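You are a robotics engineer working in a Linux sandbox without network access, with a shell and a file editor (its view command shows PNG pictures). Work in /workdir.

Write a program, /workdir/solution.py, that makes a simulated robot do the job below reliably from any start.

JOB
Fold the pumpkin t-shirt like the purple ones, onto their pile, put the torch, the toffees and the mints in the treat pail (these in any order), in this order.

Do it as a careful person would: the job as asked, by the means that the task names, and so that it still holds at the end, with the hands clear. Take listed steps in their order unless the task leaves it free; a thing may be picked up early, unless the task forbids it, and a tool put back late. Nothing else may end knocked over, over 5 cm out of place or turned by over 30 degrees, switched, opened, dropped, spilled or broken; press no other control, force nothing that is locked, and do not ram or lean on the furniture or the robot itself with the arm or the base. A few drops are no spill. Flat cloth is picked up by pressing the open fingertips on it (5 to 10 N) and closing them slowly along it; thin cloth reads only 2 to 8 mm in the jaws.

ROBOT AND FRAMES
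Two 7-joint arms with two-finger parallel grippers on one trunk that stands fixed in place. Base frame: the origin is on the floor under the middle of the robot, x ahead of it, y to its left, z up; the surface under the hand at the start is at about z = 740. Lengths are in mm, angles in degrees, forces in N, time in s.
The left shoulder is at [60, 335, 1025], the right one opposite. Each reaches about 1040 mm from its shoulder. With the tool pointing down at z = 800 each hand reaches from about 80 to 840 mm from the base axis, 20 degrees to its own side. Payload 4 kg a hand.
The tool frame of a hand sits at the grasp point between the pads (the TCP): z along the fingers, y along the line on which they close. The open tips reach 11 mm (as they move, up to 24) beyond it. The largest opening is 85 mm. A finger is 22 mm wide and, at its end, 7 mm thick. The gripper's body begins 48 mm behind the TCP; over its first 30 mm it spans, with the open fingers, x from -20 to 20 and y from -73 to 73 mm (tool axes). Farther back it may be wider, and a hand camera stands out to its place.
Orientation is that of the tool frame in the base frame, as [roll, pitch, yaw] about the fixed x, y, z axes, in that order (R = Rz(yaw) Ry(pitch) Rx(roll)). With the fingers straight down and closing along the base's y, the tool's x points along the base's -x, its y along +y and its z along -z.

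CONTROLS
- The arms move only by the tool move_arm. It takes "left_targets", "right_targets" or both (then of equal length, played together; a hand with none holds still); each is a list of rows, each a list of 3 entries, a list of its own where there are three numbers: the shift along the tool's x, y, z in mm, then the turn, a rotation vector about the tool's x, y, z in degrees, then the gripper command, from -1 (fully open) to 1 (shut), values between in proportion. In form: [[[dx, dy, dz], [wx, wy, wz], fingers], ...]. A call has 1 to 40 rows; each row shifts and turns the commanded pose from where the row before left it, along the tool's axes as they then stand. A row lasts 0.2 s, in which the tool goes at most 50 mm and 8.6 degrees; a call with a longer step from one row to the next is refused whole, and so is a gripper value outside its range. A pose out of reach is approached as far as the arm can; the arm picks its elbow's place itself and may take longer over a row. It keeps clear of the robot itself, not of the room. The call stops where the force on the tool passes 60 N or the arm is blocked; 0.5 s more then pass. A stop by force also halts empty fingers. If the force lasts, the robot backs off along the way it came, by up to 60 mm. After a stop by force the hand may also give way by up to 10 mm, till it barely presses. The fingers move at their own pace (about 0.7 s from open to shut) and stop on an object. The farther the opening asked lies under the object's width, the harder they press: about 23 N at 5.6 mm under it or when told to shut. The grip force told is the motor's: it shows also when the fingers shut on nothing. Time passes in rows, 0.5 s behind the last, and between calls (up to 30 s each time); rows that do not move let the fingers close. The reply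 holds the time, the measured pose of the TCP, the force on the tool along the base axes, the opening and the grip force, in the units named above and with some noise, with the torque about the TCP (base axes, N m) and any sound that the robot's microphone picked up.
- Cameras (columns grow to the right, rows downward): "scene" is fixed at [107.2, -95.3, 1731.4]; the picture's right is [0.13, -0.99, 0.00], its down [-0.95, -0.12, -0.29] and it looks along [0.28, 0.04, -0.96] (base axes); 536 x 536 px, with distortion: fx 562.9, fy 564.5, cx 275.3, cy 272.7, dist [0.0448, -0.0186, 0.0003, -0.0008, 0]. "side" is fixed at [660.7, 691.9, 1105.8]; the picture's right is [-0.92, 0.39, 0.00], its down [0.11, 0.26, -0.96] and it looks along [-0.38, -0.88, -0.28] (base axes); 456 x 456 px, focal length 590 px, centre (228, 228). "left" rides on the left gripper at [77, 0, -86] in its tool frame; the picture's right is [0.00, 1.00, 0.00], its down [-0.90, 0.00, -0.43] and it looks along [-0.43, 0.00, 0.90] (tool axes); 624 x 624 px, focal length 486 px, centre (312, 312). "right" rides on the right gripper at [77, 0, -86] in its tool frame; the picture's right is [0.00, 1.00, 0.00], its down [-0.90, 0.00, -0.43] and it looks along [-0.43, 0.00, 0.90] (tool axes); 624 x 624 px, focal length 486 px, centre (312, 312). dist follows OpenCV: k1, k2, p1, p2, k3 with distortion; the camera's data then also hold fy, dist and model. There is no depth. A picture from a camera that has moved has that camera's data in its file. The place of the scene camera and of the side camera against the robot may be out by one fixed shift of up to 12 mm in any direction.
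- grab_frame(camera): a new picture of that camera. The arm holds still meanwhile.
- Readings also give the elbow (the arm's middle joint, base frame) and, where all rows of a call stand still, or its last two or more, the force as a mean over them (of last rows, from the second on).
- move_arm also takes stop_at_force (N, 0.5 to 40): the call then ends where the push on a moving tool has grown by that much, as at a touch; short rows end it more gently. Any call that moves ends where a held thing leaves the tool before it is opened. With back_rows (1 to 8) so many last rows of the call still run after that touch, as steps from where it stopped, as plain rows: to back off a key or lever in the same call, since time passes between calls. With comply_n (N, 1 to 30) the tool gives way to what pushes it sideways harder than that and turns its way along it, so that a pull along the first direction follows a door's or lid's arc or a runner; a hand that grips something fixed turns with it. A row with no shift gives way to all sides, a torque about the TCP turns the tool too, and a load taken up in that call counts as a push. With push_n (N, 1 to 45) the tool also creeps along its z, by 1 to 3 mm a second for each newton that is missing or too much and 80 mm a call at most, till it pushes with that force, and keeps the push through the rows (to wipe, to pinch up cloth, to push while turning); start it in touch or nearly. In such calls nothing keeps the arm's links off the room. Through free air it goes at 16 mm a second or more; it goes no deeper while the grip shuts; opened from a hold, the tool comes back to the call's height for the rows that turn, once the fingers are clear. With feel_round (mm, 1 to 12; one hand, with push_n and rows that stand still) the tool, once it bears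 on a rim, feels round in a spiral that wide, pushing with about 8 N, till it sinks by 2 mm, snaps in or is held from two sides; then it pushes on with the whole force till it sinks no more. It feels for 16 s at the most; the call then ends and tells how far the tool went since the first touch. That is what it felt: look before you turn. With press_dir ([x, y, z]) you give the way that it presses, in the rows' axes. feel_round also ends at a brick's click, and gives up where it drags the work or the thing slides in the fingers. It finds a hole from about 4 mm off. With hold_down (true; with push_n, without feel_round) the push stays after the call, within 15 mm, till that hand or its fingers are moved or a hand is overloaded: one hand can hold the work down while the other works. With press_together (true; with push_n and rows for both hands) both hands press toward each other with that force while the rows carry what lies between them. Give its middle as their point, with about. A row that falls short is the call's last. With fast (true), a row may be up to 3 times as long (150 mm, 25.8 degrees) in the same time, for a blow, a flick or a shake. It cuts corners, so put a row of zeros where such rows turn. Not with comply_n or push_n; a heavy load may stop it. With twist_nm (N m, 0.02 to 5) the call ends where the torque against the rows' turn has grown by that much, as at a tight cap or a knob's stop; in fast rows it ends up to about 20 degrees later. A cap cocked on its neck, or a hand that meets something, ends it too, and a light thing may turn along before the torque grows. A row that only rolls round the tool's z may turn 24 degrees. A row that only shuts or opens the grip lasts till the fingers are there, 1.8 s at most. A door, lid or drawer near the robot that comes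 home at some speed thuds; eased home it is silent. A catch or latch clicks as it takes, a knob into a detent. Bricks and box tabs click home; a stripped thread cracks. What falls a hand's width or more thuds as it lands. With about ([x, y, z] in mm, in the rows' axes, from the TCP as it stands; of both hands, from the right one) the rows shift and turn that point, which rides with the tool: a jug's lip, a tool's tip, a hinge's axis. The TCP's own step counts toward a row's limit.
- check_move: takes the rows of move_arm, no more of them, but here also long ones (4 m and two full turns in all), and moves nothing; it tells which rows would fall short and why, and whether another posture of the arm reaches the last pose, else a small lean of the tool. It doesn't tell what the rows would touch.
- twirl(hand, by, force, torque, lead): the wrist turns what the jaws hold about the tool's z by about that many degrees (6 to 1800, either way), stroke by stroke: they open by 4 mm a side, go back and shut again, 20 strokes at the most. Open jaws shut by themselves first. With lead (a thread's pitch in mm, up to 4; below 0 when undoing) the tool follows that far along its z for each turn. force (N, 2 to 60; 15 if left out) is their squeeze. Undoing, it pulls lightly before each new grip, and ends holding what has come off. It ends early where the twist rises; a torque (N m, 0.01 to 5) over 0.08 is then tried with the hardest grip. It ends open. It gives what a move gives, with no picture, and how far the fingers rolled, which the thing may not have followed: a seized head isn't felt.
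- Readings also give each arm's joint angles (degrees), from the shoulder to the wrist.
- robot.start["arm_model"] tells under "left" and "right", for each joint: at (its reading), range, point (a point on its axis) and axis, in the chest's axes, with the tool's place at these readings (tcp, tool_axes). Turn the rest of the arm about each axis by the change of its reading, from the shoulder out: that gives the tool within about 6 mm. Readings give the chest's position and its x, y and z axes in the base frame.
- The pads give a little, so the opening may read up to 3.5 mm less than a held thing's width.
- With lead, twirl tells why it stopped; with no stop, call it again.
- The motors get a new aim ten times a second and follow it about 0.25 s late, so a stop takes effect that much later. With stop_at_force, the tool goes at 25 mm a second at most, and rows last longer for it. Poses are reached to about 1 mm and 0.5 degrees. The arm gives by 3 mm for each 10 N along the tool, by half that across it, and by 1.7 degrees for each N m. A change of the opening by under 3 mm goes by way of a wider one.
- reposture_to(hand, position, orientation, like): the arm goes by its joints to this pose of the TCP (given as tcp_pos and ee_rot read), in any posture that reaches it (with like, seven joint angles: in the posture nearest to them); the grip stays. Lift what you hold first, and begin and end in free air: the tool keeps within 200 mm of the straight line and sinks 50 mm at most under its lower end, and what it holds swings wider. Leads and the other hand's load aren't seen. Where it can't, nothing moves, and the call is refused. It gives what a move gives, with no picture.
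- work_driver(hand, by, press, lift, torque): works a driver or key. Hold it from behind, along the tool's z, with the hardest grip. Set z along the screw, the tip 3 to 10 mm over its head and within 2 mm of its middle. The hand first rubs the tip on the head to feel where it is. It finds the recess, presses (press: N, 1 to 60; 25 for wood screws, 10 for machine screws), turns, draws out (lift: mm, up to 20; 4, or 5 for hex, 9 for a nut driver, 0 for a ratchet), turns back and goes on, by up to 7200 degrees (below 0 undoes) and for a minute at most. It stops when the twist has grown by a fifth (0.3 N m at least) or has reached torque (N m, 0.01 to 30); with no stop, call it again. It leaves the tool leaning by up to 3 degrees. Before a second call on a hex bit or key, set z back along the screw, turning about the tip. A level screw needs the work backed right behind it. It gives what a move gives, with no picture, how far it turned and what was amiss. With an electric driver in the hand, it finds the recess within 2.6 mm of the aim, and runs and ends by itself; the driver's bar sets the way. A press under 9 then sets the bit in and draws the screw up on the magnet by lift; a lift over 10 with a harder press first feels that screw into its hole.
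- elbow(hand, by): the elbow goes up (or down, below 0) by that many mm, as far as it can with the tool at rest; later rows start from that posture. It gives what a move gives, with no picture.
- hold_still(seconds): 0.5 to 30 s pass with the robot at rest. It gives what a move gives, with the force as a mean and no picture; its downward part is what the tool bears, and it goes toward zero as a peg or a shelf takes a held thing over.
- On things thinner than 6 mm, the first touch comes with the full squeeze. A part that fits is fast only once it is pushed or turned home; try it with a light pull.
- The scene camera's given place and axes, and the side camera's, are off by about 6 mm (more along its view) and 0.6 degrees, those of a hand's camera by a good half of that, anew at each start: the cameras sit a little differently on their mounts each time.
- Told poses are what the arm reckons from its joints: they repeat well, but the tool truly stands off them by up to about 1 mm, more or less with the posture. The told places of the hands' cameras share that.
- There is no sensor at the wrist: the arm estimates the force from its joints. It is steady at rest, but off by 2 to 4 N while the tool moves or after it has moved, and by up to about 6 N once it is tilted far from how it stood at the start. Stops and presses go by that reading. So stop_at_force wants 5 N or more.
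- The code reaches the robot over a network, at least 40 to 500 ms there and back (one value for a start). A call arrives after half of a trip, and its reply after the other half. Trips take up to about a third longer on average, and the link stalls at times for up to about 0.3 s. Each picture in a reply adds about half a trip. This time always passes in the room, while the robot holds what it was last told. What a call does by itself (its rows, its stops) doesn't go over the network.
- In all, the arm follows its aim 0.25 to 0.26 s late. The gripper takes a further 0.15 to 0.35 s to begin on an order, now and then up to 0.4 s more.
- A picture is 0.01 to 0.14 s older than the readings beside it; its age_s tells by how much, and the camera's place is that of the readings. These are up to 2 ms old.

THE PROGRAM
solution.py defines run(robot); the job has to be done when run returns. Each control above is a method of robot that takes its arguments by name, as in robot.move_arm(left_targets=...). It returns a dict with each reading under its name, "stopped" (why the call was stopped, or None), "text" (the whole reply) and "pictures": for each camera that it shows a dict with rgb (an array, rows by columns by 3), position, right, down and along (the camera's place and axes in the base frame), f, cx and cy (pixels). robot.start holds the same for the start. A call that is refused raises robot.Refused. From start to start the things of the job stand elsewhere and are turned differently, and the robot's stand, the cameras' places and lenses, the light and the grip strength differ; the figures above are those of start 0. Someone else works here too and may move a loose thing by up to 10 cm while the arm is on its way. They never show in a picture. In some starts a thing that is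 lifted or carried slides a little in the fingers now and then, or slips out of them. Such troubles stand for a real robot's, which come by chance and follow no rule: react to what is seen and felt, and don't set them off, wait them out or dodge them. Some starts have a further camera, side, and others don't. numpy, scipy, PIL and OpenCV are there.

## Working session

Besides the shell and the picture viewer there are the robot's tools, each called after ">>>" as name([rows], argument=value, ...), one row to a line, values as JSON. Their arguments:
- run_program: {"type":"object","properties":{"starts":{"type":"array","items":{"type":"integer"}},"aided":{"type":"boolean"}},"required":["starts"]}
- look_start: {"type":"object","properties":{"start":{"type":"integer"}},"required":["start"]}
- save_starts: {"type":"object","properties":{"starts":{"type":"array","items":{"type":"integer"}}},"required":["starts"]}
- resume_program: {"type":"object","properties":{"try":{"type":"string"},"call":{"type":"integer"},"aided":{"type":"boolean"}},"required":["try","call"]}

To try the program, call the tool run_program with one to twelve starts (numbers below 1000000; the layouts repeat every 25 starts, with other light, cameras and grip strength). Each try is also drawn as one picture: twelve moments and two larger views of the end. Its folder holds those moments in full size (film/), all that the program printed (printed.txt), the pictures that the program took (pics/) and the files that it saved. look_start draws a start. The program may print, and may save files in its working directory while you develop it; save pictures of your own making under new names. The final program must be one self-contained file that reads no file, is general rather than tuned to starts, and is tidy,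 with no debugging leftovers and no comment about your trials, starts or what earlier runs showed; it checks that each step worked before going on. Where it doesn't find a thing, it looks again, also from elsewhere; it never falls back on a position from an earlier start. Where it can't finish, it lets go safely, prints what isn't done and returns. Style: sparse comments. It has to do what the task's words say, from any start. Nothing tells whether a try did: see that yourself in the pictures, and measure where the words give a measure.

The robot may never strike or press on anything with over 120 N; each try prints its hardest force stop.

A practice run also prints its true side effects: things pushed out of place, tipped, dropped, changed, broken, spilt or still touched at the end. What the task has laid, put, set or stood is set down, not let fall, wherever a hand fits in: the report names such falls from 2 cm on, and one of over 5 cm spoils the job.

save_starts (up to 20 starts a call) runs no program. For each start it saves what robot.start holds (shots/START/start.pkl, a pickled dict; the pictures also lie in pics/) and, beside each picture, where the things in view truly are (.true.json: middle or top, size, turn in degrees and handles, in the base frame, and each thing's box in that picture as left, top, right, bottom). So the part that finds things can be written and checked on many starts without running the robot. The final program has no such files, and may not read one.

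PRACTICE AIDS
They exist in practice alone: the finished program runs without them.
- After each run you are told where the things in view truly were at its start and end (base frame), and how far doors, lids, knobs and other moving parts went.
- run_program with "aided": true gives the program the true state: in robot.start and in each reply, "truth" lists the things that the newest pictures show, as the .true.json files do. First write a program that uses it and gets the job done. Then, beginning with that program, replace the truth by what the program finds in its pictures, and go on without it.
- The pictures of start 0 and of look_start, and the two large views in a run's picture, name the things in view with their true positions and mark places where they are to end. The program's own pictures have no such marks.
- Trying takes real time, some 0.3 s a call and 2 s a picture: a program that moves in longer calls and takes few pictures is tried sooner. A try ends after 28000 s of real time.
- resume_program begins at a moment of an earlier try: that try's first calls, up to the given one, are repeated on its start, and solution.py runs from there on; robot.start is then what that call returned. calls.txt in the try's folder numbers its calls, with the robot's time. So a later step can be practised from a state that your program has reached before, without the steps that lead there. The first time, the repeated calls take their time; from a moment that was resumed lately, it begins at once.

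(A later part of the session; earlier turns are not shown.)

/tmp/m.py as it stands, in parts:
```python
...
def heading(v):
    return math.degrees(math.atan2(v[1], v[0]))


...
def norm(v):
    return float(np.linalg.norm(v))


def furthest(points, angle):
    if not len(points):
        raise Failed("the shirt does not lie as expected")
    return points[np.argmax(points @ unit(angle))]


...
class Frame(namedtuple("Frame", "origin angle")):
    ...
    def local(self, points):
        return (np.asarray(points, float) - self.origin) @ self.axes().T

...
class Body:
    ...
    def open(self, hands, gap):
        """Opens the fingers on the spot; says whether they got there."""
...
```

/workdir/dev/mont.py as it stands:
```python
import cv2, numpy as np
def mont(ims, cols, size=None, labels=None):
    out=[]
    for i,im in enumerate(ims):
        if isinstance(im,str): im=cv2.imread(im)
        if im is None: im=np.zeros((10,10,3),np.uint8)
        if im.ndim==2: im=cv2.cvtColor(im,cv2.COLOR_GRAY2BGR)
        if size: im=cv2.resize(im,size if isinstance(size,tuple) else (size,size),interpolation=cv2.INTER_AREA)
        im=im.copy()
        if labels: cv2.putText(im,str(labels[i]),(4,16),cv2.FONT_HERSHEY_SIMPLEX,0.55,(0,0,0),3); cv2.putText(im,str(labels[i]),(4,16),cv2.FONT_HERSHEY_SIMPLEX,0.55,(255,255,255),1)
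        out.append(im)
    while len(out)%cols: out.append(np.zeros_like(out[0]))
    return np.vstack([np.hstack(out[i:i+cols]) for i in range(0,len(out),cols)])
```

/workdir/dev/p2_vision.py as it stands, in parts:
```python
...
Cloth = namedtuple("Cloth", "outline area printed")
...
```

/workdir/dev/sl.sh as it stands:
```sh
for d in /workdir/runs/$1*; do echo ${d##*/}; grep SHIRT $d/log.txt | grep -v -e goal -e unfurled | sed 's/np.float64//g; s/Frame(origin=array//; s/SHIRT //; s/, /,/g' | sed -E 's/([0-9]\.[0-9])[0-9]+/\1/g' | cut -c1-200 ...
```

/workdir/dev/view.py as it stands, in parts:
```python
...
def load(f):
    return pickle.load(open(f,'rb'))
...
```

>>> run_program(starts=[1506,1520,1531,1545,1556,1570,1581,1595,1606,1620,1631,1645], aided=true)

```text
start 1506: the program ran to its end; ended at 217 s after 94 calls; force stops 0; side effects: none; picture: runs/026_start1506/film.png
truly, at the start (base frame, mm): pumpkin t-shirt middle [561.0, 68.0, 775.0], its own corners (two of the hem, then the upper outer ends) [[521.0, 46.0, 743.0], [561.0, 55.0, 741.0], [630.0, 18.0, 741.0], [505.0, 156.0, 741.0]], the middle of its top edge [605.0, 101.0, 747.0], 21% lying open; torch middle [564.0, 581.0, 782.0], turned 26.0 degrees; treat pail top [722.0, 448.0, 744.0], turned -107.0 degrees; toffees middle [520.0, 297.0, 755.0], turned -96.0 degrees; mints middle [473.0, 512.0, 752.0], turned -8.0 degrees; treat pail middle [722.0, 448.0, 790.0], turned -107.0 degrees
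truly, at the end (base frame, mm): pumpkin t-shirt middle [558.0, 58.0, 744.0], its own corners (two of the hem, then the upper outer ends) [[775.0, 221.0, 754.0], [775.0, -85.0, 754.0], [442.0, -170.0, 748.0], [420.0, 228.0, 748.0]], the middle of its top edge [359.0, 56.0, 746.0], 94% lying open; torch middle [564.0, 581.0, 782.0], turned 26.0 degrees; treat pail top [722.0, 448.0, 744.0], turned -107.0 degrees; toffees middle [543.0, 379.0, 755.0], turned -101.0 degrees; mints middle [473.0, 512.0, 752.0], turned -8.0 degrees; folded t-shirt middle [555.0, -334.0, 771.0], turned -89.0 degrees; folded t-shirt middle [565.0, -330.0, 750.0], turned -91.0 degrees; treat pail middle [722.0, 448.0, 790.0], turned -107.0 degrees

start 1520: the program ran to its end; ended at 210 s after 98 calls; force stops 0; side effects: none; picture: runs/026_start1520/film.png
truly, at the start (base frame, mm): pumpkin t-shirt middle [486.0, -110.0, 775.0], its own corners (two of the hem, then the upper outer ends) [[442.0, -121.0, 743.0], [483.0, -123.0, 741.0], [541.0, -176.0, 741.0], [454.0, -11.0, 741.0]], the middle of its top edge [537.0, -89.0, 746.0], 20% lying open; torch middle [511.0, 321.0, 782.0], turned 6.0 degrees; treat pail top [701.0, 324.0, 744.0], turned -126.0 degrees; toffees middle [376.0, 207.0, 755.0], turned -98.0 degrees; mints middle [481.0, 400.0, 752.0], turned 78.0 degrees; treat pail middle [701.0, 324.0, 790.0], turned -126.0 degrees
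truly, at the end (base frame, mm): pumpkin t-shirt middle [563.0, -58.0, 744.0], its own corners (two of the hem, then the upper outer ends) [[768.0, 98.0, 747.0], [767.0, -206.0, 761.0], [455.0, -283.0, 751.0], [448.0, 176.0, 753.0]], the middle of its top edge [360.0, -66.0, 742.0], 95% lying open; torch middle [511.0, 321.0, 782.0], turned 6.0 degrees; treat pail top [701.0, 324.0, 744.0], turned -126.0 degrees; toffees middle [406.0, 480.0, 755.0], turned -99.0 degrees; mints middle [481.0, 400.0, 752.0], turned 78.0 degrees; folded t-shirt middle [505.0, -435.0, 771.0], turned -89.0 degrees; folded t-shirt middle [515.0, -431.0, 750.0], turned -91.0 degrees; treat pail middle [701.0, 324.0, 790.0], turned -126.0 degrees

start 1531: the program ran to its end; ended at 204 s after 91 calls; force stops 0; side effects: none; picture: runs/026_start1531/film.png
truly, at the start (base frame, mm): pumpkin t-shirt middle [561.0, 68.0, 775.0], its own corners (two of the hem, then the upper outer ends) [[521.0, 46.0, 743.0], [561.0, 55.0, 741.0], [630.0, 18.0, 741.0], [505.0, 156.0, 741.0]], the middle of its top edge [605.0, 101.0, 747.0], 21% lying open; torch middle [564.0, 581.0, 782.0], turned 26.0 degrees; treat pail top [722.0, 448.0, 744.0], turned -107.0 degrees; toffees middle [520.0, 297.0, 755.0], turned -96.0 degrees; mints middle [473.0, 512.0, 752.0], turned -8.0 degrees; treat pail middle [722.0, 448.0, 790.0], turned -107.0 degrees
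truly, at the end (base frame, mm): pumpkin t-shirt middle [572.0, 56.0, 746.0], its own corners (two of the hem, then the upper outer ends) [[781.0, 204.0, 755.0], [777.0, -91.0, 762.0], [447.0, -106.0, 759.0], [438.0, 236.0, 760.0]], the middle of its top edge [372.0, 49.0, 743.0], 87% lying open; torch middle [564.0, 581.0, 782.0], turned 26.0 degrees; treat pail top [722.0, 448.0, 744.0], turned -107.0 degrees; toffees middle [479.0, 377.0, 755.0], turned -100.0 degrees; mints middle [473.0, 512.0, 752.0], turned -8.0 degrees; folded t-shirt middle [555.0, -334.0, 771.0], turned -89.0 degrees; folded t-shirt middle [565.0, -330.0, 750.0], turned -91.0 degrees; treat pail middle [722.0, 448.0, 790.0], turned -107.0 degrees

start 1545: the program ran to its end; ended at 198 s after 92 calls; force stops 0; side effects: none; picture: runs/026_start1545/film.png
truly, at the start (base frame, mm): pumpkin t-shirt middle [486.0, -110.0, 775.0], its own corners (two of the hem, then the upper outer ends) [[442.0, -121.0, 743.0], [483.0, -123.0, 741.0], [541.0, -176.0, 741.0], [454.0, -11.0, 741.0]], the middle of its top edge [537.0, -89.0, 746.0], 20% lying open; torch middle [511.0, 321.0, 782.0], turned 6.0 degrees; treat pail top [701.0, 324.0, 744.0], turned -126.0 degrees; toffees middle [376.0, 207.0, 755.0], turned -98.0 degrees; mints middle [481.0, 400.0, 752.0], turned 78.0 degrees; treat pail middle [701.0, 324.0, 790.0], turned -126.0 degrees
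truly, at the end (base frame, mm): pumpkin t-shirt middle [563.0, -58.0, 747.0], its own corners (two of the hem, then the upper outer ends) [[771.0, 96.0, 755.0], [758.0, -210.0, 753.0], [440.0, -240.0, 759.0], [438.0, 105.0, 759.0]], the middle of its top edge [370.0, -56.0, 742.0], 82% lying open; torch middle [511.0, 321.0, 782.0], turned 6.0 degrees; treat pail top [701.0, 324.0, 744.0], turned -126.0 degrees; toffees middle [404.0, 482.0, 755.0], turned -99.0 degrees; mints middle [481.0, 400.0, 752.0], turned 78.0 degrees; folded t-shirt middle [505.0, -435.0, 771.0], turned -89.0 degrees; treat pail middle [701.0, 324.0, 790.0], turned -126.0 degrees; folded t-shirt middle [515.0, -431.0, 750.0], turned -91.0 degrees

start 1556: the program ran to its end; ended at 228 s after 91 calls; force stops 0; side effects: none; picture: runs/026_start1556/film.png
truly, at the start (base frame, mm): pumpkin t-shirt middle [561.0, 68.0, 775.0], its own corners (two of the hem, then the upper outer ends) [[521.0, 46.0, 743.0], [561.0, 54.0, 741.0], [630.0, 17.0, 741.0], [505.0, 155.0, 741.0]], the middle of its top edge [605.0, 101.0, 747.0], 21% lying open; torch middle [564.0, 580.0, 782.0], turned 26.0 degrees; treat pail top [722.0, 448.0, 744.0], turned -107.0 degrees; toffees middle [520.0, 297.0, 755.0], turned -96.0 degrees; mints middle [474.0, 512.0, 752.0], turned -8.0 degrees
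truly, at the end (base frame, mm): pumpkin t-shirt middle [563.0, 42.0, 745.0], its own corners (two of the hem, then the upper outer ends) [[776.0, 202.0, 757.0], [779.0, -103.0, 752.0], [488.0, -163.0, 752.0], [455.0, 267.0, 747.0]], the middle of its top edge [358.0, 33.0, 742.0], 94% lying open; torch middle [564.0, 580.0, 782.0], turned 26.0 degrees; treat pail top [722.0, 448.0, 744.0], turned -107.0 degrees; toffees middle [508.0, 380.0, 755.0], turned -101.0 degrees; mints middle [474.0, 512.0, 752.0], turned -8.0 degrees; folded t-shirt middle [555.0, -335.0, 771.0], turned -89.0 degrees; folded t-shirt middle [565.0, -331.0, 750.0], turned -91.0 degrees; treat pail middle [722.0, 448.0, 790.0], turned -107.0 degrees

start 1570: the program ran to its end; ended at 205 s after 95 calls; force stops 0; side effects: none; picture: runs/026_start1570/film.png
truly, at the start (base frame, mm): pumpkin t-shirt middle [486.0, -110.0, 775.0], its own corners (two of the hem, then the upper outer ends) [[442.0, -121.0, 743.0], [483.0, -122.0, 741.0], [541.0, -176.0, 741.0], [454.0, -11.0, 741.0]], the middle of its top edge [538.0, -89.0, 746.0], 20% lying open; torch middle [511.0, 321.0, 782.0], turned 6.0 degrees; treat pail top [700.0, 324.0, 744.0], turned -126.0 degrees; toffees middle [376.0, 207.0, 755.0], turned -98.0 degrees; mints middle [481.0, 400.0, 752.0], turned 78.0 degrees; treat pail middle [700.0, 324.0, 790.0], turned -126.0 degrees
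truly, at the end (base frame, mm): pumpkin t-shirt middle [555.0, -49.0, 744.0], its own corners (two of the hem, then the upper outer ends) [[768.0, 103.0, 752.0], [779.0, -198.0, 750.0], [478.0, -259.0, 741.0], [444.0, 184.0, 748.0]], the middle of its top edge [351.0, -52.0, 744.0], 94% lying open; torch middle [511.0, 321.0, 782.0], turned 6.0 degrees; treat pail top [700.0, 324.0, 744.0], turned -126.0 degrees; toffees middle [407.0, 481.0, 755.0], turned -99.0 degrees; mints middle [481.0, 400.0, 752.0], turned 78.0 degrees; folded t-shirt middle [505.0, -434.0, 771.0], turned -89.0 degrees; folded t-shirt middle [515.0, -430.0, 750.0], turned -91.0 degrees; treat pail middle [700.0, 324.0, 790.0], turned -126.0 degrees

start 1581: the program ran to its end; ended at 196 s after 91 calls; force stops 0; side effects: none; picture: runs/026_start1581/film.png
truly, at the start (base frame, mm): pumpkin t-shirt middle [561.0, 68.0, 775.0], its own corners (two of the hem, then the upper outer ends) [[521.0, 46.0, 743.0], [561.0, 54.0, 741.0], [630.0, 17.0, 741.0], [505.0, 155.0, 741.0]], the middle of its top edge [605.0, 101.0, 747.0], 21% lying open; torch middle [564.0, 580.0, 782.0], turned 26.0 degrees; treat pail top [722.0, 448.0, 744.0], turned -107.0 degrees; toffees middle [520.0, 297.0, 755.0], turned -96.0 degrees; mints middle [474.0, 512.0, 752.0], turned -8.0 degrees
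truly, at the end (base frame, mm): pumpkin t-shirt middle [557.0, 53.0, 746.0], its own corners (two of the hem, then the upper outer ends) [[771.0, 211.0, 753.0], [777.0, -93.0, 745.0], [448.0, -136.0, 762.0], [427.0, 252.0, 750.0]], the middle of its top edge [353.0, 48.0, 742.0], 91% lying open; torch middle [564.0, 580.0, 782.0], turned 26.0 degrees; treat pail top [722.0, 448.0, 744.0], turned -107.0 degrees; toffees middle [554.0, 379.0, 755.0], turned -101.0 degrees; mints middle [474.0, 512.0, 752.0], turned -8.0 degrees; folded t-shirt middle [555.0, -335.0, 771.0], turned -89.0 degrees; folded t-shirt middle [565.0, -331.0, 750.0], turned -91.0 degrees; treat pail middle [722.0, 448.0, 790.0], turned -107.0 degrees

start 1595: the program ran to its end; ended at 202 s after 95 calls; force stops 0; side effects: none; picture: runs/026_start1595/film.png
truly, at the start (base frame, mm): pumpkin t-shirt middle [486.0, -110.0, 775.0], its own corners (two of the hem, then the upper outer ends) [[442.0, -121.0, 743.0], [483.0, -122.0, 741.0], [541.0, -176.0, 741.0], [454.0, -11.0, 741.0]], the middle of its top edge [538.0, -89.0, 746.0], 20% lying open; torch middle [511.0, 321.0, 782.0], turned 6.0 degrees; treat pail top [700.0, 324.0, 744.0], turned -126.0 degrees; toffees middle [376.0, 207.0, 755.0], turned -98.0 degrees; mints middle [481.0, 400.0, 752.0], turned 78.0 degrees; treat pail middle [700.0, 324.0, 790.0], turned -126.0 degrees
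truly, at the end (base frame, mm): pumpkin t-shirt middle [558.0, -63.0, 744.0], its own corners (two of the hem, then the upper outer ends) [[763.0, 94.0, 754.0], [777.0, -200.0, 760.0], [457.0, -299.0, 750.0], [427.0, 95.0, 761.0]], the middle of its top edge [356.0, -69.0, 744.0], 94% lying open; torch middle [511.0, 321.0, 782.0], turned 6.0 degrees; treat pail top [700.0, 324.0, 744.0], turned -126.0 degrees; toffees middle [406.0, 477.0, 755.0], turned -99.0 degrees; mints middle [481.0, 400.0, 752.0], turned 78.0 degrees; folded t-shirt middle [505.0, -434.0, 771.0], turned -89.0 degrees; folded t-shirt middle [515.0, -430.0, 750.0], turned -91.0 degrees; treat pail middle [700.0, 324.0, 790.0], turned -126.0 degrees

start 1606: the program ran to its end; ended at 214 s after 92 calls; force stops 0; side effects: none; picture: runs/026_start1606/film.png
truly, at the start (base frame, mm): pumpkin t-shirt middle [561.0, 68.0, 775.0], its own corners (two of the hem, then the upper outer ends) [[521.0, 46.0, 743.0], [561.0, 54.0, 741.0], [630.0, 17.0, 741.0], [505.0, 155.0, 741.0]], the middle of its top edge [605.0, 101.0, 747.0], 21% lying open; torch middle [564.0, 580.0, 782.0], turned 26.0 degrees; treat pail top [722.0, 448.0, 744.0], turned -107.0 degrees; toffees middle [520.0, 297.0, 755.0], turned -96.0 degrees; mints middle [474.0, 512.0, 752.0], turned -8.0 degrees; treat pail middle [722.0, 448.0, 790.0], turned -107.0 degrees
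truly, at the end (base frame, mm): pumpkin t-shirt middle [559.0, 49.0, 745.0], its own corners (two of the hem, then the upper outer ends) [[770.0, 214.0, 754.0], [775.0, -87.0, 744.0], [444.0, -139.0, 761.0], [442.0, 271.0, 750.0]], the middle of its top edge [354.0, 38.0, 742.0], 92% lying open; torch middle [564.0, 580.0, 782.0], turned 26.0 degrees; treat pail top [722.0, 448.0, 744.0], turned -107.0 degrees; toffees middle [541.0, 383.0, 755.0], turned -101.0 degrees; mints middle [474.0, 512.0, 752.0], turned -8.0 degrees; folded t-shirt middle [555.0, -335.0, 771.0], turned -89.0 degrees; folded t-shirt middle [565.0, -331.0, 750.0], turned -91.0 degrees; treat pail middle [722.0, 448.0, 790.0], turned -107.0 degrees

start 1620: the program ran to its end; ended at 211 s after 91 calls; force stops 0; side effects: none; picture: runs/026_start1620/film.png
truly, at the start (base frame, mm): pumpkin t-shirt middle [486.0, -110.0, 775.0], its own corners (two of the hem, then the upper outer ends) [[442.0, -121.0, 743.0], [483.0, -123.0, 741.0], [541.0, -176.0, 741.0], [454.0, -11.0, 741.0]], the middle of its top edge [537.0, -89.0, 746.0], 20% lying open; torch middle [511.0, 321.0, 782.0], turned 6.0 degrees; treat pail top [701.0, 324.0, 744.0], turned -126.0 degrees; toffees middle [376.0, 207.0, 755.0], turned -98.0 degrees; mints middle [481.0, 400.0, 752.0], turned 78.0 degrees; treat pail middle [701.0, 324.0, 790.0], turned -126.0 degrees
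truly, at the end (base frame, mm): pumpkin t-shirt middle [558.0, -59.0, 745.0], its own corners (two of the hem, then the upper outer ends) [[769.0, 108.0, 756.0], [780.0, -198.0, 759.0], [453.0, -290.0, 754.0], [427.0, 102.0, 775.0]], the middle of its top edge [355.0, -66.0, 743.0], 93% lying open; torch middle [511.0, 321.0, 782.0], turned 6.0 degrees; treat pail top [701.0, 324.0, 744.0], turned -126.0 degrees; toffees middle [436.0, 283.0, 755.0], turned -101.0 degrees; mints middle [481.0, 400.0, 752.0], turned 78.0 degrees; folded t-shirt middle [505.0, -435.0, 771.0], turned -89.0 degrees; folded t-shirt middle [515.0, -431.0, 750.0], turned -91.0 degrees; treat pail middle [701.0, 324.0, 790.0], turned -126.0 degrees

start 1631: the program ran to its end; ended at 210 s after 91 calls; force stops 0; side effects: none; picture: runs/026_start1631/film.png
truly, at the start (base frame, mm): pumpkin t-shirt middle [561.0, 68.0, 775.0], its own corners (two of the hem, then the upper outer ends) [[521.0, 46.0, 743.0], [561.0, 55.0, 741.0], [630.0, 18.0, 741.0], [505.0, 156.0, 741.0]], the middle of its top edge [605.0, 101.0, 747.0], 21% lying open; torch middle [564.0, 581.0, 782.0], turned 26.0 degrees; treat pail top [722.0, 448.0, 744.0], turned -107.0 degrees; toffees middle [520.0, 297.0, 755.0], turned -96.0 degrees; mints middle [473.0, 512.0, 752.0], turned -8.0 degrees; treat pail middle [722.0, 448.0, 790.0], turned -107.0 degrees
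truly, at the end (base frame, mm): pumpkin t-shirt middle [566.0, 46.0, 744.0], its own corners (two of the hem, then the upper outer ends) [[779.0, 208.0, 757.0], [791.0, -99.0, 761.0], [454.0, -182.0, 747.0], [427.0, 233.0, 758.0]], the middle of its top edge [364.0, 39.0, 742.0], 95% lying open; torch middle [564.0, 581.0, 782.0], turned 26.0 degrees; treat pail top [722.0, 448.0, 744.0], turned -107.0 degrees; toffees middle [493.0, 379.0, 755.0], turned -100.0 degrees; mints middle [473.0, 512.0, 752.0], turned -8.0 degrees; folded t-shirt middle [555.0, -334.0, 771.0], turned -89.0 degrees; folded t-shirt middle [565.0, -330.0, 750.0], turned -91.0 degrees; treat pail middle [722.0, 448.0, 790.0], turned -107.0 degrees

start 1645: the program ran to its end; ended at 231 s after 109 calls; force stops 0; side effects: none; picture: runs/026_start1645/film.png
truly, at the start (base frame, mm): pumpkin t-shirt middle [486.0, -110.0, 775.0], its own corners (two of the hem, then the upper outer ends) [[442.0, -121.0, 743.0], [483.0, -122.0, 741.0], [541.0, -176.0, 741.0], [454.0, -11.0, 741.0]], the middle of its top edge [538.0, -89.0, 746.0], 20% lying open; torch middle [511.0, 321.0, 782.0], turned 6.0 degrees; treat pail top [700.0, 324.0, 744.0], turned -126.0 degrees; toffees middle [376.0, 207.0, 755.0], turned -98.0 degrees; mints middle [481.0, 400.0, 752.0], turned 78.0 degrees; treat pail middle [700.0, 324.0, 790.0], turned -126.0 degrees
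truly, at the end (base frame, mm): pumpkin t-shirt middle [560.0, -61.0, 743.0], its own corners (two of the hem, then the upper outer ends) [[778.0, 101.0, 749.0], [784.0, -209.0, 750.0], [454.0, -300.0, 743.0], [438.0, 119.0, 764.0]], the middle of its top edge [356.0, -62.0, 742.0], 97% lying open; torch middle [511.0, 321.0, 782.0], turned 6.0 degrees; treat pail top [700.0, 324.0, 744.0], turned -126.0 degrees; toffees middle [402.0, 480.0, 755.0], turned -104.0 degrees; mints middle [481.0, 400.0, 752.0], turned 78.0 degrees; folded t-shirt middle [505.0, -434.0, 771.0], turned -89.0 degrees; treat pail middle [700.0, 324.0, 790.0], turned -126.0 degrees; folded t-shirt middle [515.0, -430.0, 750.0], turned -91.0 degrees
```

```bash
cd /workdir; sh dev/sl.sh 026 | cut -c1-170; python3 dev/cl.py 026 250 all "(1,2,3,4,5,6)" 2 2>&1 | tail -3; cat dev/cl.py
```

```text
026_start1506
V0 [358.  86.] a-3.2 m8.0 A129 p0 L430 W164,-247 [[104,135,159,130,145,160],[-149,-245,-221,-163,-164,-162]]
V0 [350.  39.] a3.7 m4.6 A142 p0 L446 W208,-241 [[146,207,177,153,149,147],[-157,-241,-214,-160,-161,-162]]
V0 [348.  58.] a1.3 m4.5 A141 p0 L445 W202,-237 [[147,198,169,151,149,149],[-145,-237,-206,-161,-162,-163]]
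026_start1520
V0 [354. -71.] a2.4 m4.3 A136 p0 L436 W205,-223 [[154,201,174,156,154,152],[-132,-188,-213,-160,-163,-162]]
V0 [349. -50.] a-0.3 m4.8 A146 p0 L448 W243,-227 [[154,240,218,160,158,157],[-140,-206,-211,-154,-157,-158]]
V0 [349. -61.] a1.6 m3.4 A145 p0 L440 W243,-233 [[145,232,218,156,154,152],[-147,-232,-214,-161,-163,-166]]
026_start1531
V1 [369.  66.] a-1.1 m11.9 A125 p0 L431 W180,-207 [[96,163,172,156,156,158],[-116,-201,-198,-155,-157,-156]]
V1 [359.  55.] a0.3 m7.8 A139 p0 L446 W219,-213 [[114,219,203,157,156,155],[-127,-213,-205,-158,-160,-158]]
V1 [372.  50.] a0.5 m8.5 A132 p0 L439 W203,-183 [[139,194,170,160,159,155],[-116,-179,-165,-152,-156,-158]]
026_start1545
V1 [346. -36.] a-2.2 m5.9 A136 p0 L443 W174,-225 [[114,148,174,148,154,159],[-144,-216,-211,-161,-162,-162]]
V1 [372. -48.] a0.4 m8.3 A125 p0 L407 W218,-202 [[122,216,203,155,151,161],[-135,-202,-179,-154,-157,-120]]
V1 [368. -55.] a-1.1 m6.9 A124 p0 L415 W192,-196 [[143,188,152,153,156,164],[-127,-194,-150,-152,-154,-158]]
026_start1556
V2 [350.  43.] a2.2 m3.9 A142 p0 L449 W239,-215 [[154,235,212,155,155,152],[-120,-175,-206,-159,-162,-163]]
V2 [347.  41.] a2.9 m6.7 A138 p0 L449 W221,-215 [[125,192,207,147,154,155],[-121,-164,-197,-158,-160,-160]]
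V2 [350.  35.] a1.3 m6.2 A139 p0 L449 W234,-216 [[138,222,210,154,153,150],[-121,-173,-202,-155,-155,-158]]
026_start1570
V2 [343. -45.] a-2.4 m6.6 A143 p0 L450 W229,-236 [[131,220,204,150,154,156],[-140,-234,-214,-156,-157,-157]]
V2 [356. -74.] a1.9 m5.8 A142 p0 L441 W242,-234 [[150,239,218,159,156,156],[-146,-226,-207,-152,-155,-158]]
V2 [340. -50.] a0.8 m5.2 A144 p0 L449 W237,-223 [[139,231,218,155,152,152],[-133,-197,-205,-157,-158,-162]]
026_start1581
V3 [354.  71.] a-2.3 m6.0 A135 p0 L446 W199,-217 [[116,185,187,153,156,154],[-124,-192,-202,-161,-159,-157]]
V3 [355.  53.] a0.2 m5.4 A136 p0 L449 W209,-185 [[124,209,201,157,153,152],[-122,-181,-170,-157,-159,-160]]
V3 [345.  48.] a1.4 m7.5 A139 p0 L450 W212,-206 [[116,212,202,155,155,156],[-114,-196,-200,-159,-161,-162]]
026_start1595
V3 [350. -46.] a-0.9 m5.6 A138 p0 L447 W185,-238 [[111,170,185,154,154,150],[-140,-238,-215,-161,-161,-159]]
V3 [349. -54.] a-0.5 m3.4 A142 p0 L441 W243,-237 [[150,235,214,159,160,159],[-144,-224,-207,-156,-157,-158]]
V3 [348. -66.] a2.2 m4.0 A142 p0 L448 W196,-243 [[131,194,180,154,153,155],[-156,-239,-218,-158,-159,-159]]
026_start1606
V4 [348.  67.] a0.1 m5.5 A144 p0 L448 W231,-239 [[133,224,209,152,154,149],[-150,-239,-215,-164,-159,-157]]
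V4 [346.  40.] a2.1 m7.2 A137 p0 L450 W208,-198 [[123,208,197,153,151,149],[-117,-198,-196,-156,-158,-159]]
V4 [346.  37.] a2.6 m7.1 A140 p0 L450 W238,-192 [[139,223,219,157,155,146],[-125,-186,-187,-153,-156,-158]]
026_start1620
V4 [352. -48.] a0.1 m7.6 A136 p0 L446 W172,-234 [[108,165,172,142,150,154],[-154,-233,-210,-159,-161,-163]]
V4 [352. -52.] a1.1 m4.1 A143 p0 L446 W195,-245 [[138,194,169,156,156,153],[-158,-242,-217,-160,-161,-162]]
V4 [348. -65.] a2.9 m5.1 A141 p0 L448 W193,-238 [[131,191,165,150,150,149],[-155,-236,-210,-160,-163,-166]]
026_start1631
V5 [352.  64.] a-1.1 m5.8 A137 p0 L449 W184,-243 [[117,157,184,126,139,153],[-142,-238,-221,-157,-158,-160]]
V5 [348.  42.] a1.6 m4.2 A147 p0 L450 W242,-235 [[150,232,215,154,154,152],[-139,-233,-211,-157,-159,-162]]
V5 [352.  40.] a2.0 m3.6 A144 p0 L452 W207,-235 [[150,204,179,156,154,152],[-141,-235,-212,-157,-159,-161]]
026_start1645
V5 [351. -27.] a-2.0 m13.0 A124 p0 L432 W156,-232 [[90,122,149,116,134,153],[-148,-232,-208,-157,-158,-168]]
V5 [344. -38.] a-2.9 m5.2 A144 p0 L450 W216,-234 [[142,197,200,163,159,158],[-141,-229,-212,-154,-157,-160]]
V5 [345. -59.] a-0.0 m2.9 A148 p0 L449 W210,-244 [[150,208,190,162,162,162],[-150,-236,-220,-158,-159,-161]]
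"""montage of the shirt looks: cl.py RUN size starts [columns]"""
import sys,os,glob,pickle; sys.path.insert(0,'/workdir/dev')
exec(''.join(open(f'/workdir/dev/{n}.py').read() for n in ('p0_head','p1_motion','p2_vision')))
from mont import mont
def ortho(pics,c,z,half,size):
    k=np.linspace(half,-half,size); y,x=np.meshgrid(c[1]+k,c[0]+k); g=np.stack([x,y,np.full_like(x,z)],-1)
    L=[cv2.remap(p['rgb'],project(p,g).astype(np.float32),None,cv2.INTER_LINEAR) for p in pics]
    return np.where((y>c[1])[...,None],L[0],L[-1])[...,::-1]
def axis(p,z): return on_level(p,[(312,312-486*math.tan(math.radians(9 if z<760 else 5)))],740)[0]
def looks(r):
    ds=[(os.path.basename(f)[1:4],pickle.load(open(f,'rb'))) for f in sorted(glob.glob(r+'/v*pkl'))]
    out=[]
    for i,(n,d) in enumerate(ds):
        w=d['who']
        if w.startswith('look_at') and 'unfurl' not in w: out.append((n,[d['pic']],axis(d['pic'],795),795,180))
        elif w.split('<')[0]=='look' and i+1<len(ds) and ds[i+1][1]['who']==w and d['pic']['position'][1]>ds[i+1][1]['pic']['position'][1]:
            ps=[d['pic'],ds[i+1][1]['pic']]; out.append((n,ps,(axis(ps[0],742)+axis(ps[1],742))/2,743,270))
    return out
if __name__=='__main__':
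    run,size=sys.argv[1],int(sys.argv[2]); sel=eval(sys.argv[3]) if len(sys.argv)>3 and sys.argv[3]!='all' else None
    pick=eval(sys.argv[4]) if len(sys.argv)>4 else None; per=int(sys.argv[5]) if len(sys.argv)>5 else 1
    rows=[]
    for r in sorted(glob.glob(f'/workdir/runs/{run}_*'),key=lambda r:int(r.split('start')[-1])):
        k=int(r.split('start')[-1])
        if sel and k not in sel: continue
        L=looks(r)
        if pick: L=[L[i] for i in pick if -len(L)<=i<len(L)]
        rows.append([(f'{k} {n}',ortho(ps,c,z,h,size)) for n,ps,c,z,h in L])
    w=max(map(len,rows)); cells=[c for r in rows for c in r+[('',np.zeros((9,9,3),np.uint8))]*(w-len(r))]
    cv2.imwrite('/workdir/viz/m.png',mont([c[1] for c in cells],w*per,size,[c[0] for c in cells]))
```

```bash
cd /workdir; python3 dev/cl.py 026 270 all "(-5,-3,-1)" 2
```

```text
(no output)
```

View /workdir/viz/m.png

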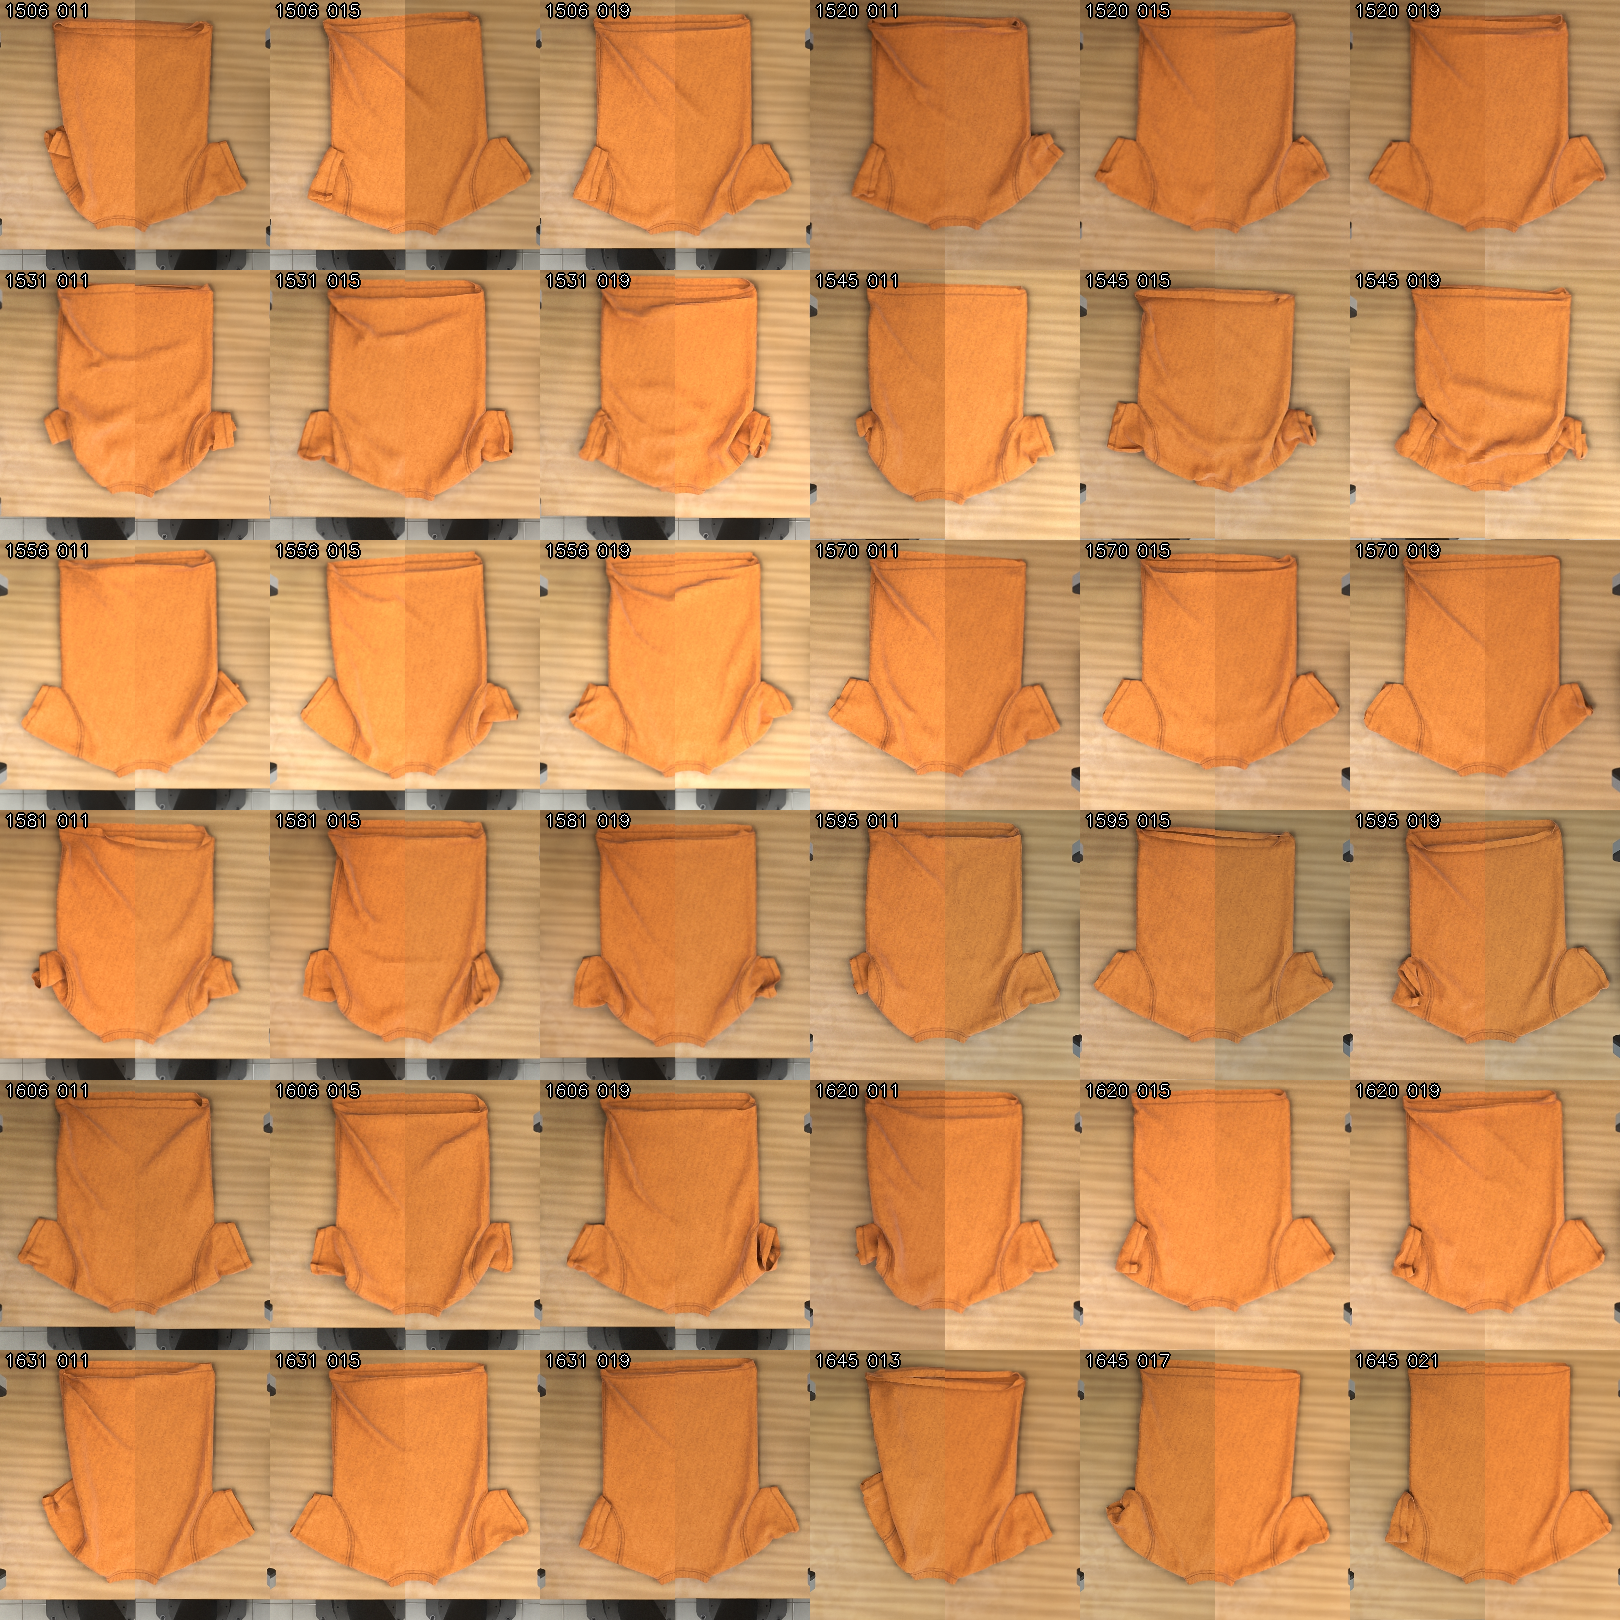

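```bash
cd /workdir; grep -H "SHIRT unfurled" runs/0{18,19,20,21,22,23,24,25}_*/log.txt | awk '{split($1,a,"start"); split(a[2],b,"/"); printf "%d:%d/%d ", b[1]%25, $4/1000, $6/1000}' | tr ' ' '\n' | sort -n | tr '\n' ' '; echo; python3 - <<'E'
import glob,json,numpy as np
out=[]
for k in range(25):
    fs=glob.glob(f'/workdir/shots/{k}/**/*scene*.true.json',recursive=True)+glob.glob(f'/workdir/shots/{k}/**/*.true.json',recursive=True)
    for f in fs:
        d=json.load(open(f)); L=d if isinstance(d,list) else d.get('things',d)
        t=[x for x in L if 'pumpkin' in str(x)]
        if t:
            c=[v for kk,v in t[0].items() if 'corner' in kk]
            if c:
                c=np.array(c[0]); v=c[3]-c[2]; out.append((k,round(np.degrees(np.arctan2(v[1],v[0]))))); break
print(out)
E
cat dev/p2_vision.py | sed -n '/^def cloth_in/,/^def [a-z]*(/p' | head -60; cat dev/e15.py | head -40
```

```text
0:100/0 0:99/0 1:98/0 2:100/0 2:101/0 3:98/0 3:99/0 4:99/0 5:104/0 5:94/0 6:101/0 6:103/0 6:103/0 6:107/0 6:113/2 6:115/3 6:80/0 6:82/0 6:94/0 6:98/0 6:98/0 6:99/0 6:99/0 6:99/0 7:94/0 8:97/0 8:97/0 9:101/0 10:100/0 11:100/0 11:103/1 12:101/0 12:89/0 13:91/0 14:97/0 15:95/0 16:101/0 16:99/0 17:102/1 18:101/0 19:98/0 20:101/0 20:104/0 20:105/0 20:114/2 20:115/3 20:93/0 20:96/0 20:96/0 20:97/0 20:97/0 20:98/0 20:98/0 20:99/0 20:99/0 21:103/0 21:86/0 22:92/0 23:97/0 23:98/0 
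[(0, 166), (1, 172), (2, 97), (3, 169), (4, 159), (5, 171), (6, 95), (7, 139), (8, 97), (9, 168), (10, 169), (11, 157), (12, 138), (13, 144), (14, 96), (15, 169), (16, 148), (17, 136), (18, 178), (19, 135), (20, 166), (21, 96), (22, 150), (23, 162), (24, 168)]
def cloth_in(pics, centre, z, half=340):
    """The shirt's outline and area, and how much of its print shows."""
    orange, dark = (from_above(pics, name, centre, z, half) for name in ("shirt", "print"))
    patches = blobs(morph(orange, cv2.MORPH_CLOSE, 5), 4000)
    if not patches:
        return None
    shirt = ndimage.binary_fill_holes(patches[0] | (dark & morph(patches[0], cv2.MORPH_CLOSE, 45)))
    shirt = blobs(morph(shirt, cv2.MORPH_OPEN, 3))[0]
    return Cloth(contour(shirt) + centre[:2] - half, shirt.sum(), (dark & morph(shirt, cv2.MORPH_ERODE, 9)).sum())


def rings(*parts):
MODE = "A2"
CASES = {886: ((345, -55), (455, -735)), 896: ((445, -5), (655, -634)), 906: ((345, 58), (555, -335)), 877: ((441, -5), (655, -634)), 925: ((325, 0), (505, -684))}
def tow(sh, box, shift, level, pile=None, peek=None, clear=30.0):
    body, hand = sh.body, "right"
    way = heading(shift)
    d = abs(unit(way - box.frame.angle))
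    reach = min((box.length / 2 - 13) / max(d[0], 1e-3), (box.width / 2 - 13) / max(d[1], 1e-3))
    spot = box.frame.origin + reach * unit(way)
    yaw = azimuth(hand, spot) + wrap(way + 90 - azimuth(hand, spot), 180)
    end = within_reach(hand, pose(vec(spot + shift, TABLE + 30), yaw), yaw)
    at = pinch_pose(hand, spot, yaw, end.lean @ unit(yaw), level + 5)
    note("tow", at, shift)
    if not sh.pinch({hand: at}, 55.0):
        return False
    def go(t, z):
        return {hand: within_reach(hand, at.but(tip=vec(spot + shift * t, z)))}
    L = norm(shift)
    if pile is None:
        body.move(go(15 / L, level + 22), go(1 - 15 / L, level + 22), go(1, level + 12), step=30.0)
    else:
        top = TABLE + PILE_HEIGHT
        body.move(go(15 / L, level + 22), go(1 - 300 / L, level + 22), go(1 - 200 / L, top + 80), step=25.0)
        peek()
        body.move(go(1 - 110 / L, top + 80), step=20.0)
        peek()
        body.move(go(1 - 55 / L, top + 60), step=20.0)
        peek()
        body.move(go(1 - 15 / L, top + 25), go(1, top + 13), step=20.0)
    sh.release([hand], 45.0, back=25.0)
    return True
def run(robot):
    body = Body(robot)
    room = Room(body)
    area, pile = CASES[START]
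    goal = Frame(vec(pile), 0.0)
    sh = Shirt(room, area)
    c = sh.look(CLOTH + 6); box = box_of(c.outline); note("SHIRT", box)
    room.use("right")
    def peek():
        body.travel({"left": within_reach("left", pose((pile[0] + 190, -290, 900), -115, 75 * unit(-105), OPEN), most=89)})
```

```bash
cd /workdir; python3 dev/cl.py 026 200 all "(-6,-4,-2)" 3; cp viz/m.png viz/m2.png
```

```text
(no output)
```

View /workdir/viz/m2.png

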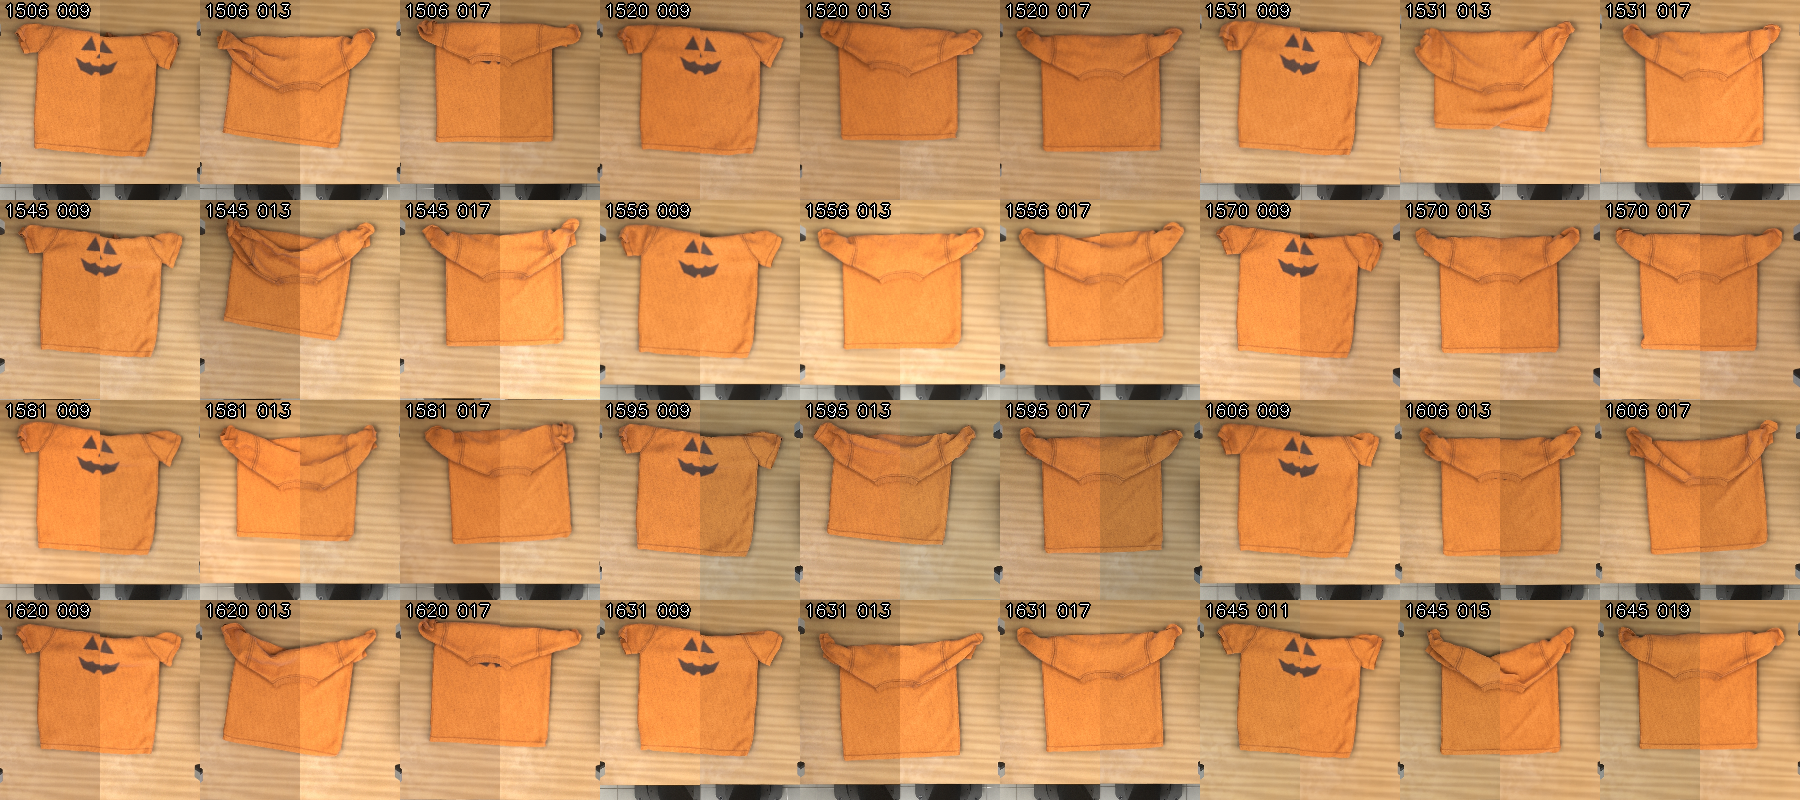

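```bash
cd /workdir; cat dev/t_top.py; ls viz/looks_*; for r in 026; do timeout 500 python3 dev/t_top.py $r | tail -1; done
```

```text
import sys,os,glob,pickle; sys.path.insert(0,'/workdir/dev')
import cl
from mont import mont
exec(''.join(open(f'/workdir/dev/{n}.py').read() for n in ('p0_head','p1_motion','p2_vision','p3_room','p4_shirt')))
out=[]
for run in sys.argv[1:]:
  for r in sorted(glob.glob(f'/workdir/runs/{run}_*')):
    for n,ps,c,z,h in cl.looks(r):
        if len(ps)==2:
            cloth=cloth_in(ps,c,CLOTH)
            if cloth: out.append((f"{r.split('start')[-1]} {n}",c,cloth,cl.ortho(ps,c,742,300,600).copy()))
pickle.dump([(a,b,tuple(c),d) for a,b,c,d in out],open(f'/workdir/viz/looks_{"_".join(sys.argv[1:])}.pkl','wb'))
print(len(out))
viz/looks_018_019.pkl
viz/looks_022.pkl
viz/looks_024.pkl
viz/looks_025.pkl
72
```

```bash
cd /workdir; cat > dev/t_gate.py <<'E'
import sys,pickle; sys.path.insert(0,'/workdir/dev')
exec(''.join(open(f'/workdir/dev/{n}.py').read() for n in ('p0_head','p1_motion','p2_vision','p3_room','p4_shirt')))
for run in ('024','025','026'):
    L=pickle.load(open(f'/workdir/viz/looks_{run}.pkl','rb')); last=None; k=0; out=[]
    for lab,c,cloth,_ in L:
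        cloth=Cloth(*cloth); s=lab.split()[0]; k=k+1 if s==last else 0; last=s
        if k==0 or run=='026' and k%2==0:
            f=Frame(cloth.outline.mean(0),180.0); o=f.local(cloth.outline)
            a,b=(furthest(o,sd*48) for sd in (1,-1))
            out.append(f"{s}/{k}:A{cloth.area//1000} L{np.ptp(o[:,0]):.0f} h{norm(a-b):.0f} t{heading(a-b)-90:.0f}")
    print(run,' | '.join(out))
E
python3 dev/t_gate.py
```

```text
024 1201/0:A98 L329 h301 t-4 | 1214/0:A97 L326 h293 t-5 | 1229/0:A99 L326 h294 t-4 | 1240/0:A95 L313 h303 t-2 | 1257/0:A94 L307 h313 t-5 | 1267/0:A102 L332 h308 t-7 | 1284/0:A101 L332 h287 t-8 | 1293/0:A101 L333 h292 t-1 | 1310/0:A101 L332 h292 t-3 | 1319/0:A98 L324 h289 t-4 | 1338/0:A91 L291 h292 t4 | 1347/0:A92 L308 h305 t-7
025 1356/0:A115 L363 h299 t-3 | 1370/0:A115 L359 h292 t-3 | 1381/0:A103 L334 h289 t-3 | 1395/0:A99 L313 h294 t-2 | 1406/0:A113 L360 h292 t-4 | 1420/0:A114 L355 h303 t-3 | 1431/0:A82 L269 h296 t7 | 1445/0:A104 L338 h302 t-3 | 1456/0:A107 L338 h308 t-1 | 1470/0:A98 L311 h298 t-2 | 1481/0:A103 L330 h293 t-2 | 1495/0:A105 L335 h301 t-3
026 1506/0:A116 L364 h300 t-4 | 1506/2:A99 L324 h315 t-7 | 1506/4:A109 L334 h316 t0 | 1520/0:A116 L356 h300 t-2 | 1520/2:A105 L328 h309 t0 | 1520/4:A109 L340 h318 t0 | 1531/0:A116 L366 h301 t-4 | 1531/2:A93 L300 h299 t-2 | 1531/4:A106 L337 h309 t1 | 1545/0:A114 L360 h300 t-4 | 1545/2:A92 L331 h307 t-10 | 1545/4:A104 L348 h316 t2 | 1556/0:A116 L364 h295 t-3 | 1556/2:A107 L331 h311 t2 | 1556/4:A104 L338 h310 t4 | 1570/0:A115 L360 h296 t-4 | 1570/2:A109 L343 h308 t0 | 1570/4:A108 L337 h308 t-1 | 1581/0:A116 L363 h298 t-3 | 1581/2:A98 L316 h303 t-2 | 1581/4:A104 L332 h313 t3 | 1595/0:A115 L362 h296 t-3 | 1595/2:A100 L332 h315 t-6 | 1595/4:A108 L344 h314 t2 | 1606/0:A115 L366 h291 t-4 | 1606/2:A110 L354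 h311 t0 | 1606/4:A105 L366 h314 t5 | 1620/0:A113 L355 h299 t-2 | 1620/2:A102 L363 h317 t-7 | 1620/4:A111 L350 h316 t-2 | 1631/0:A115 L361 h289 t-3 | 1631/2:A106 L349 h314 t3 | 1631/4:A108 L348 h316 t2 | 1645/0:A116 L367 h298 t-4 | 1645/2:A99 L350 h320 t1 | 1645/4:A109 L334 h317 t1
```

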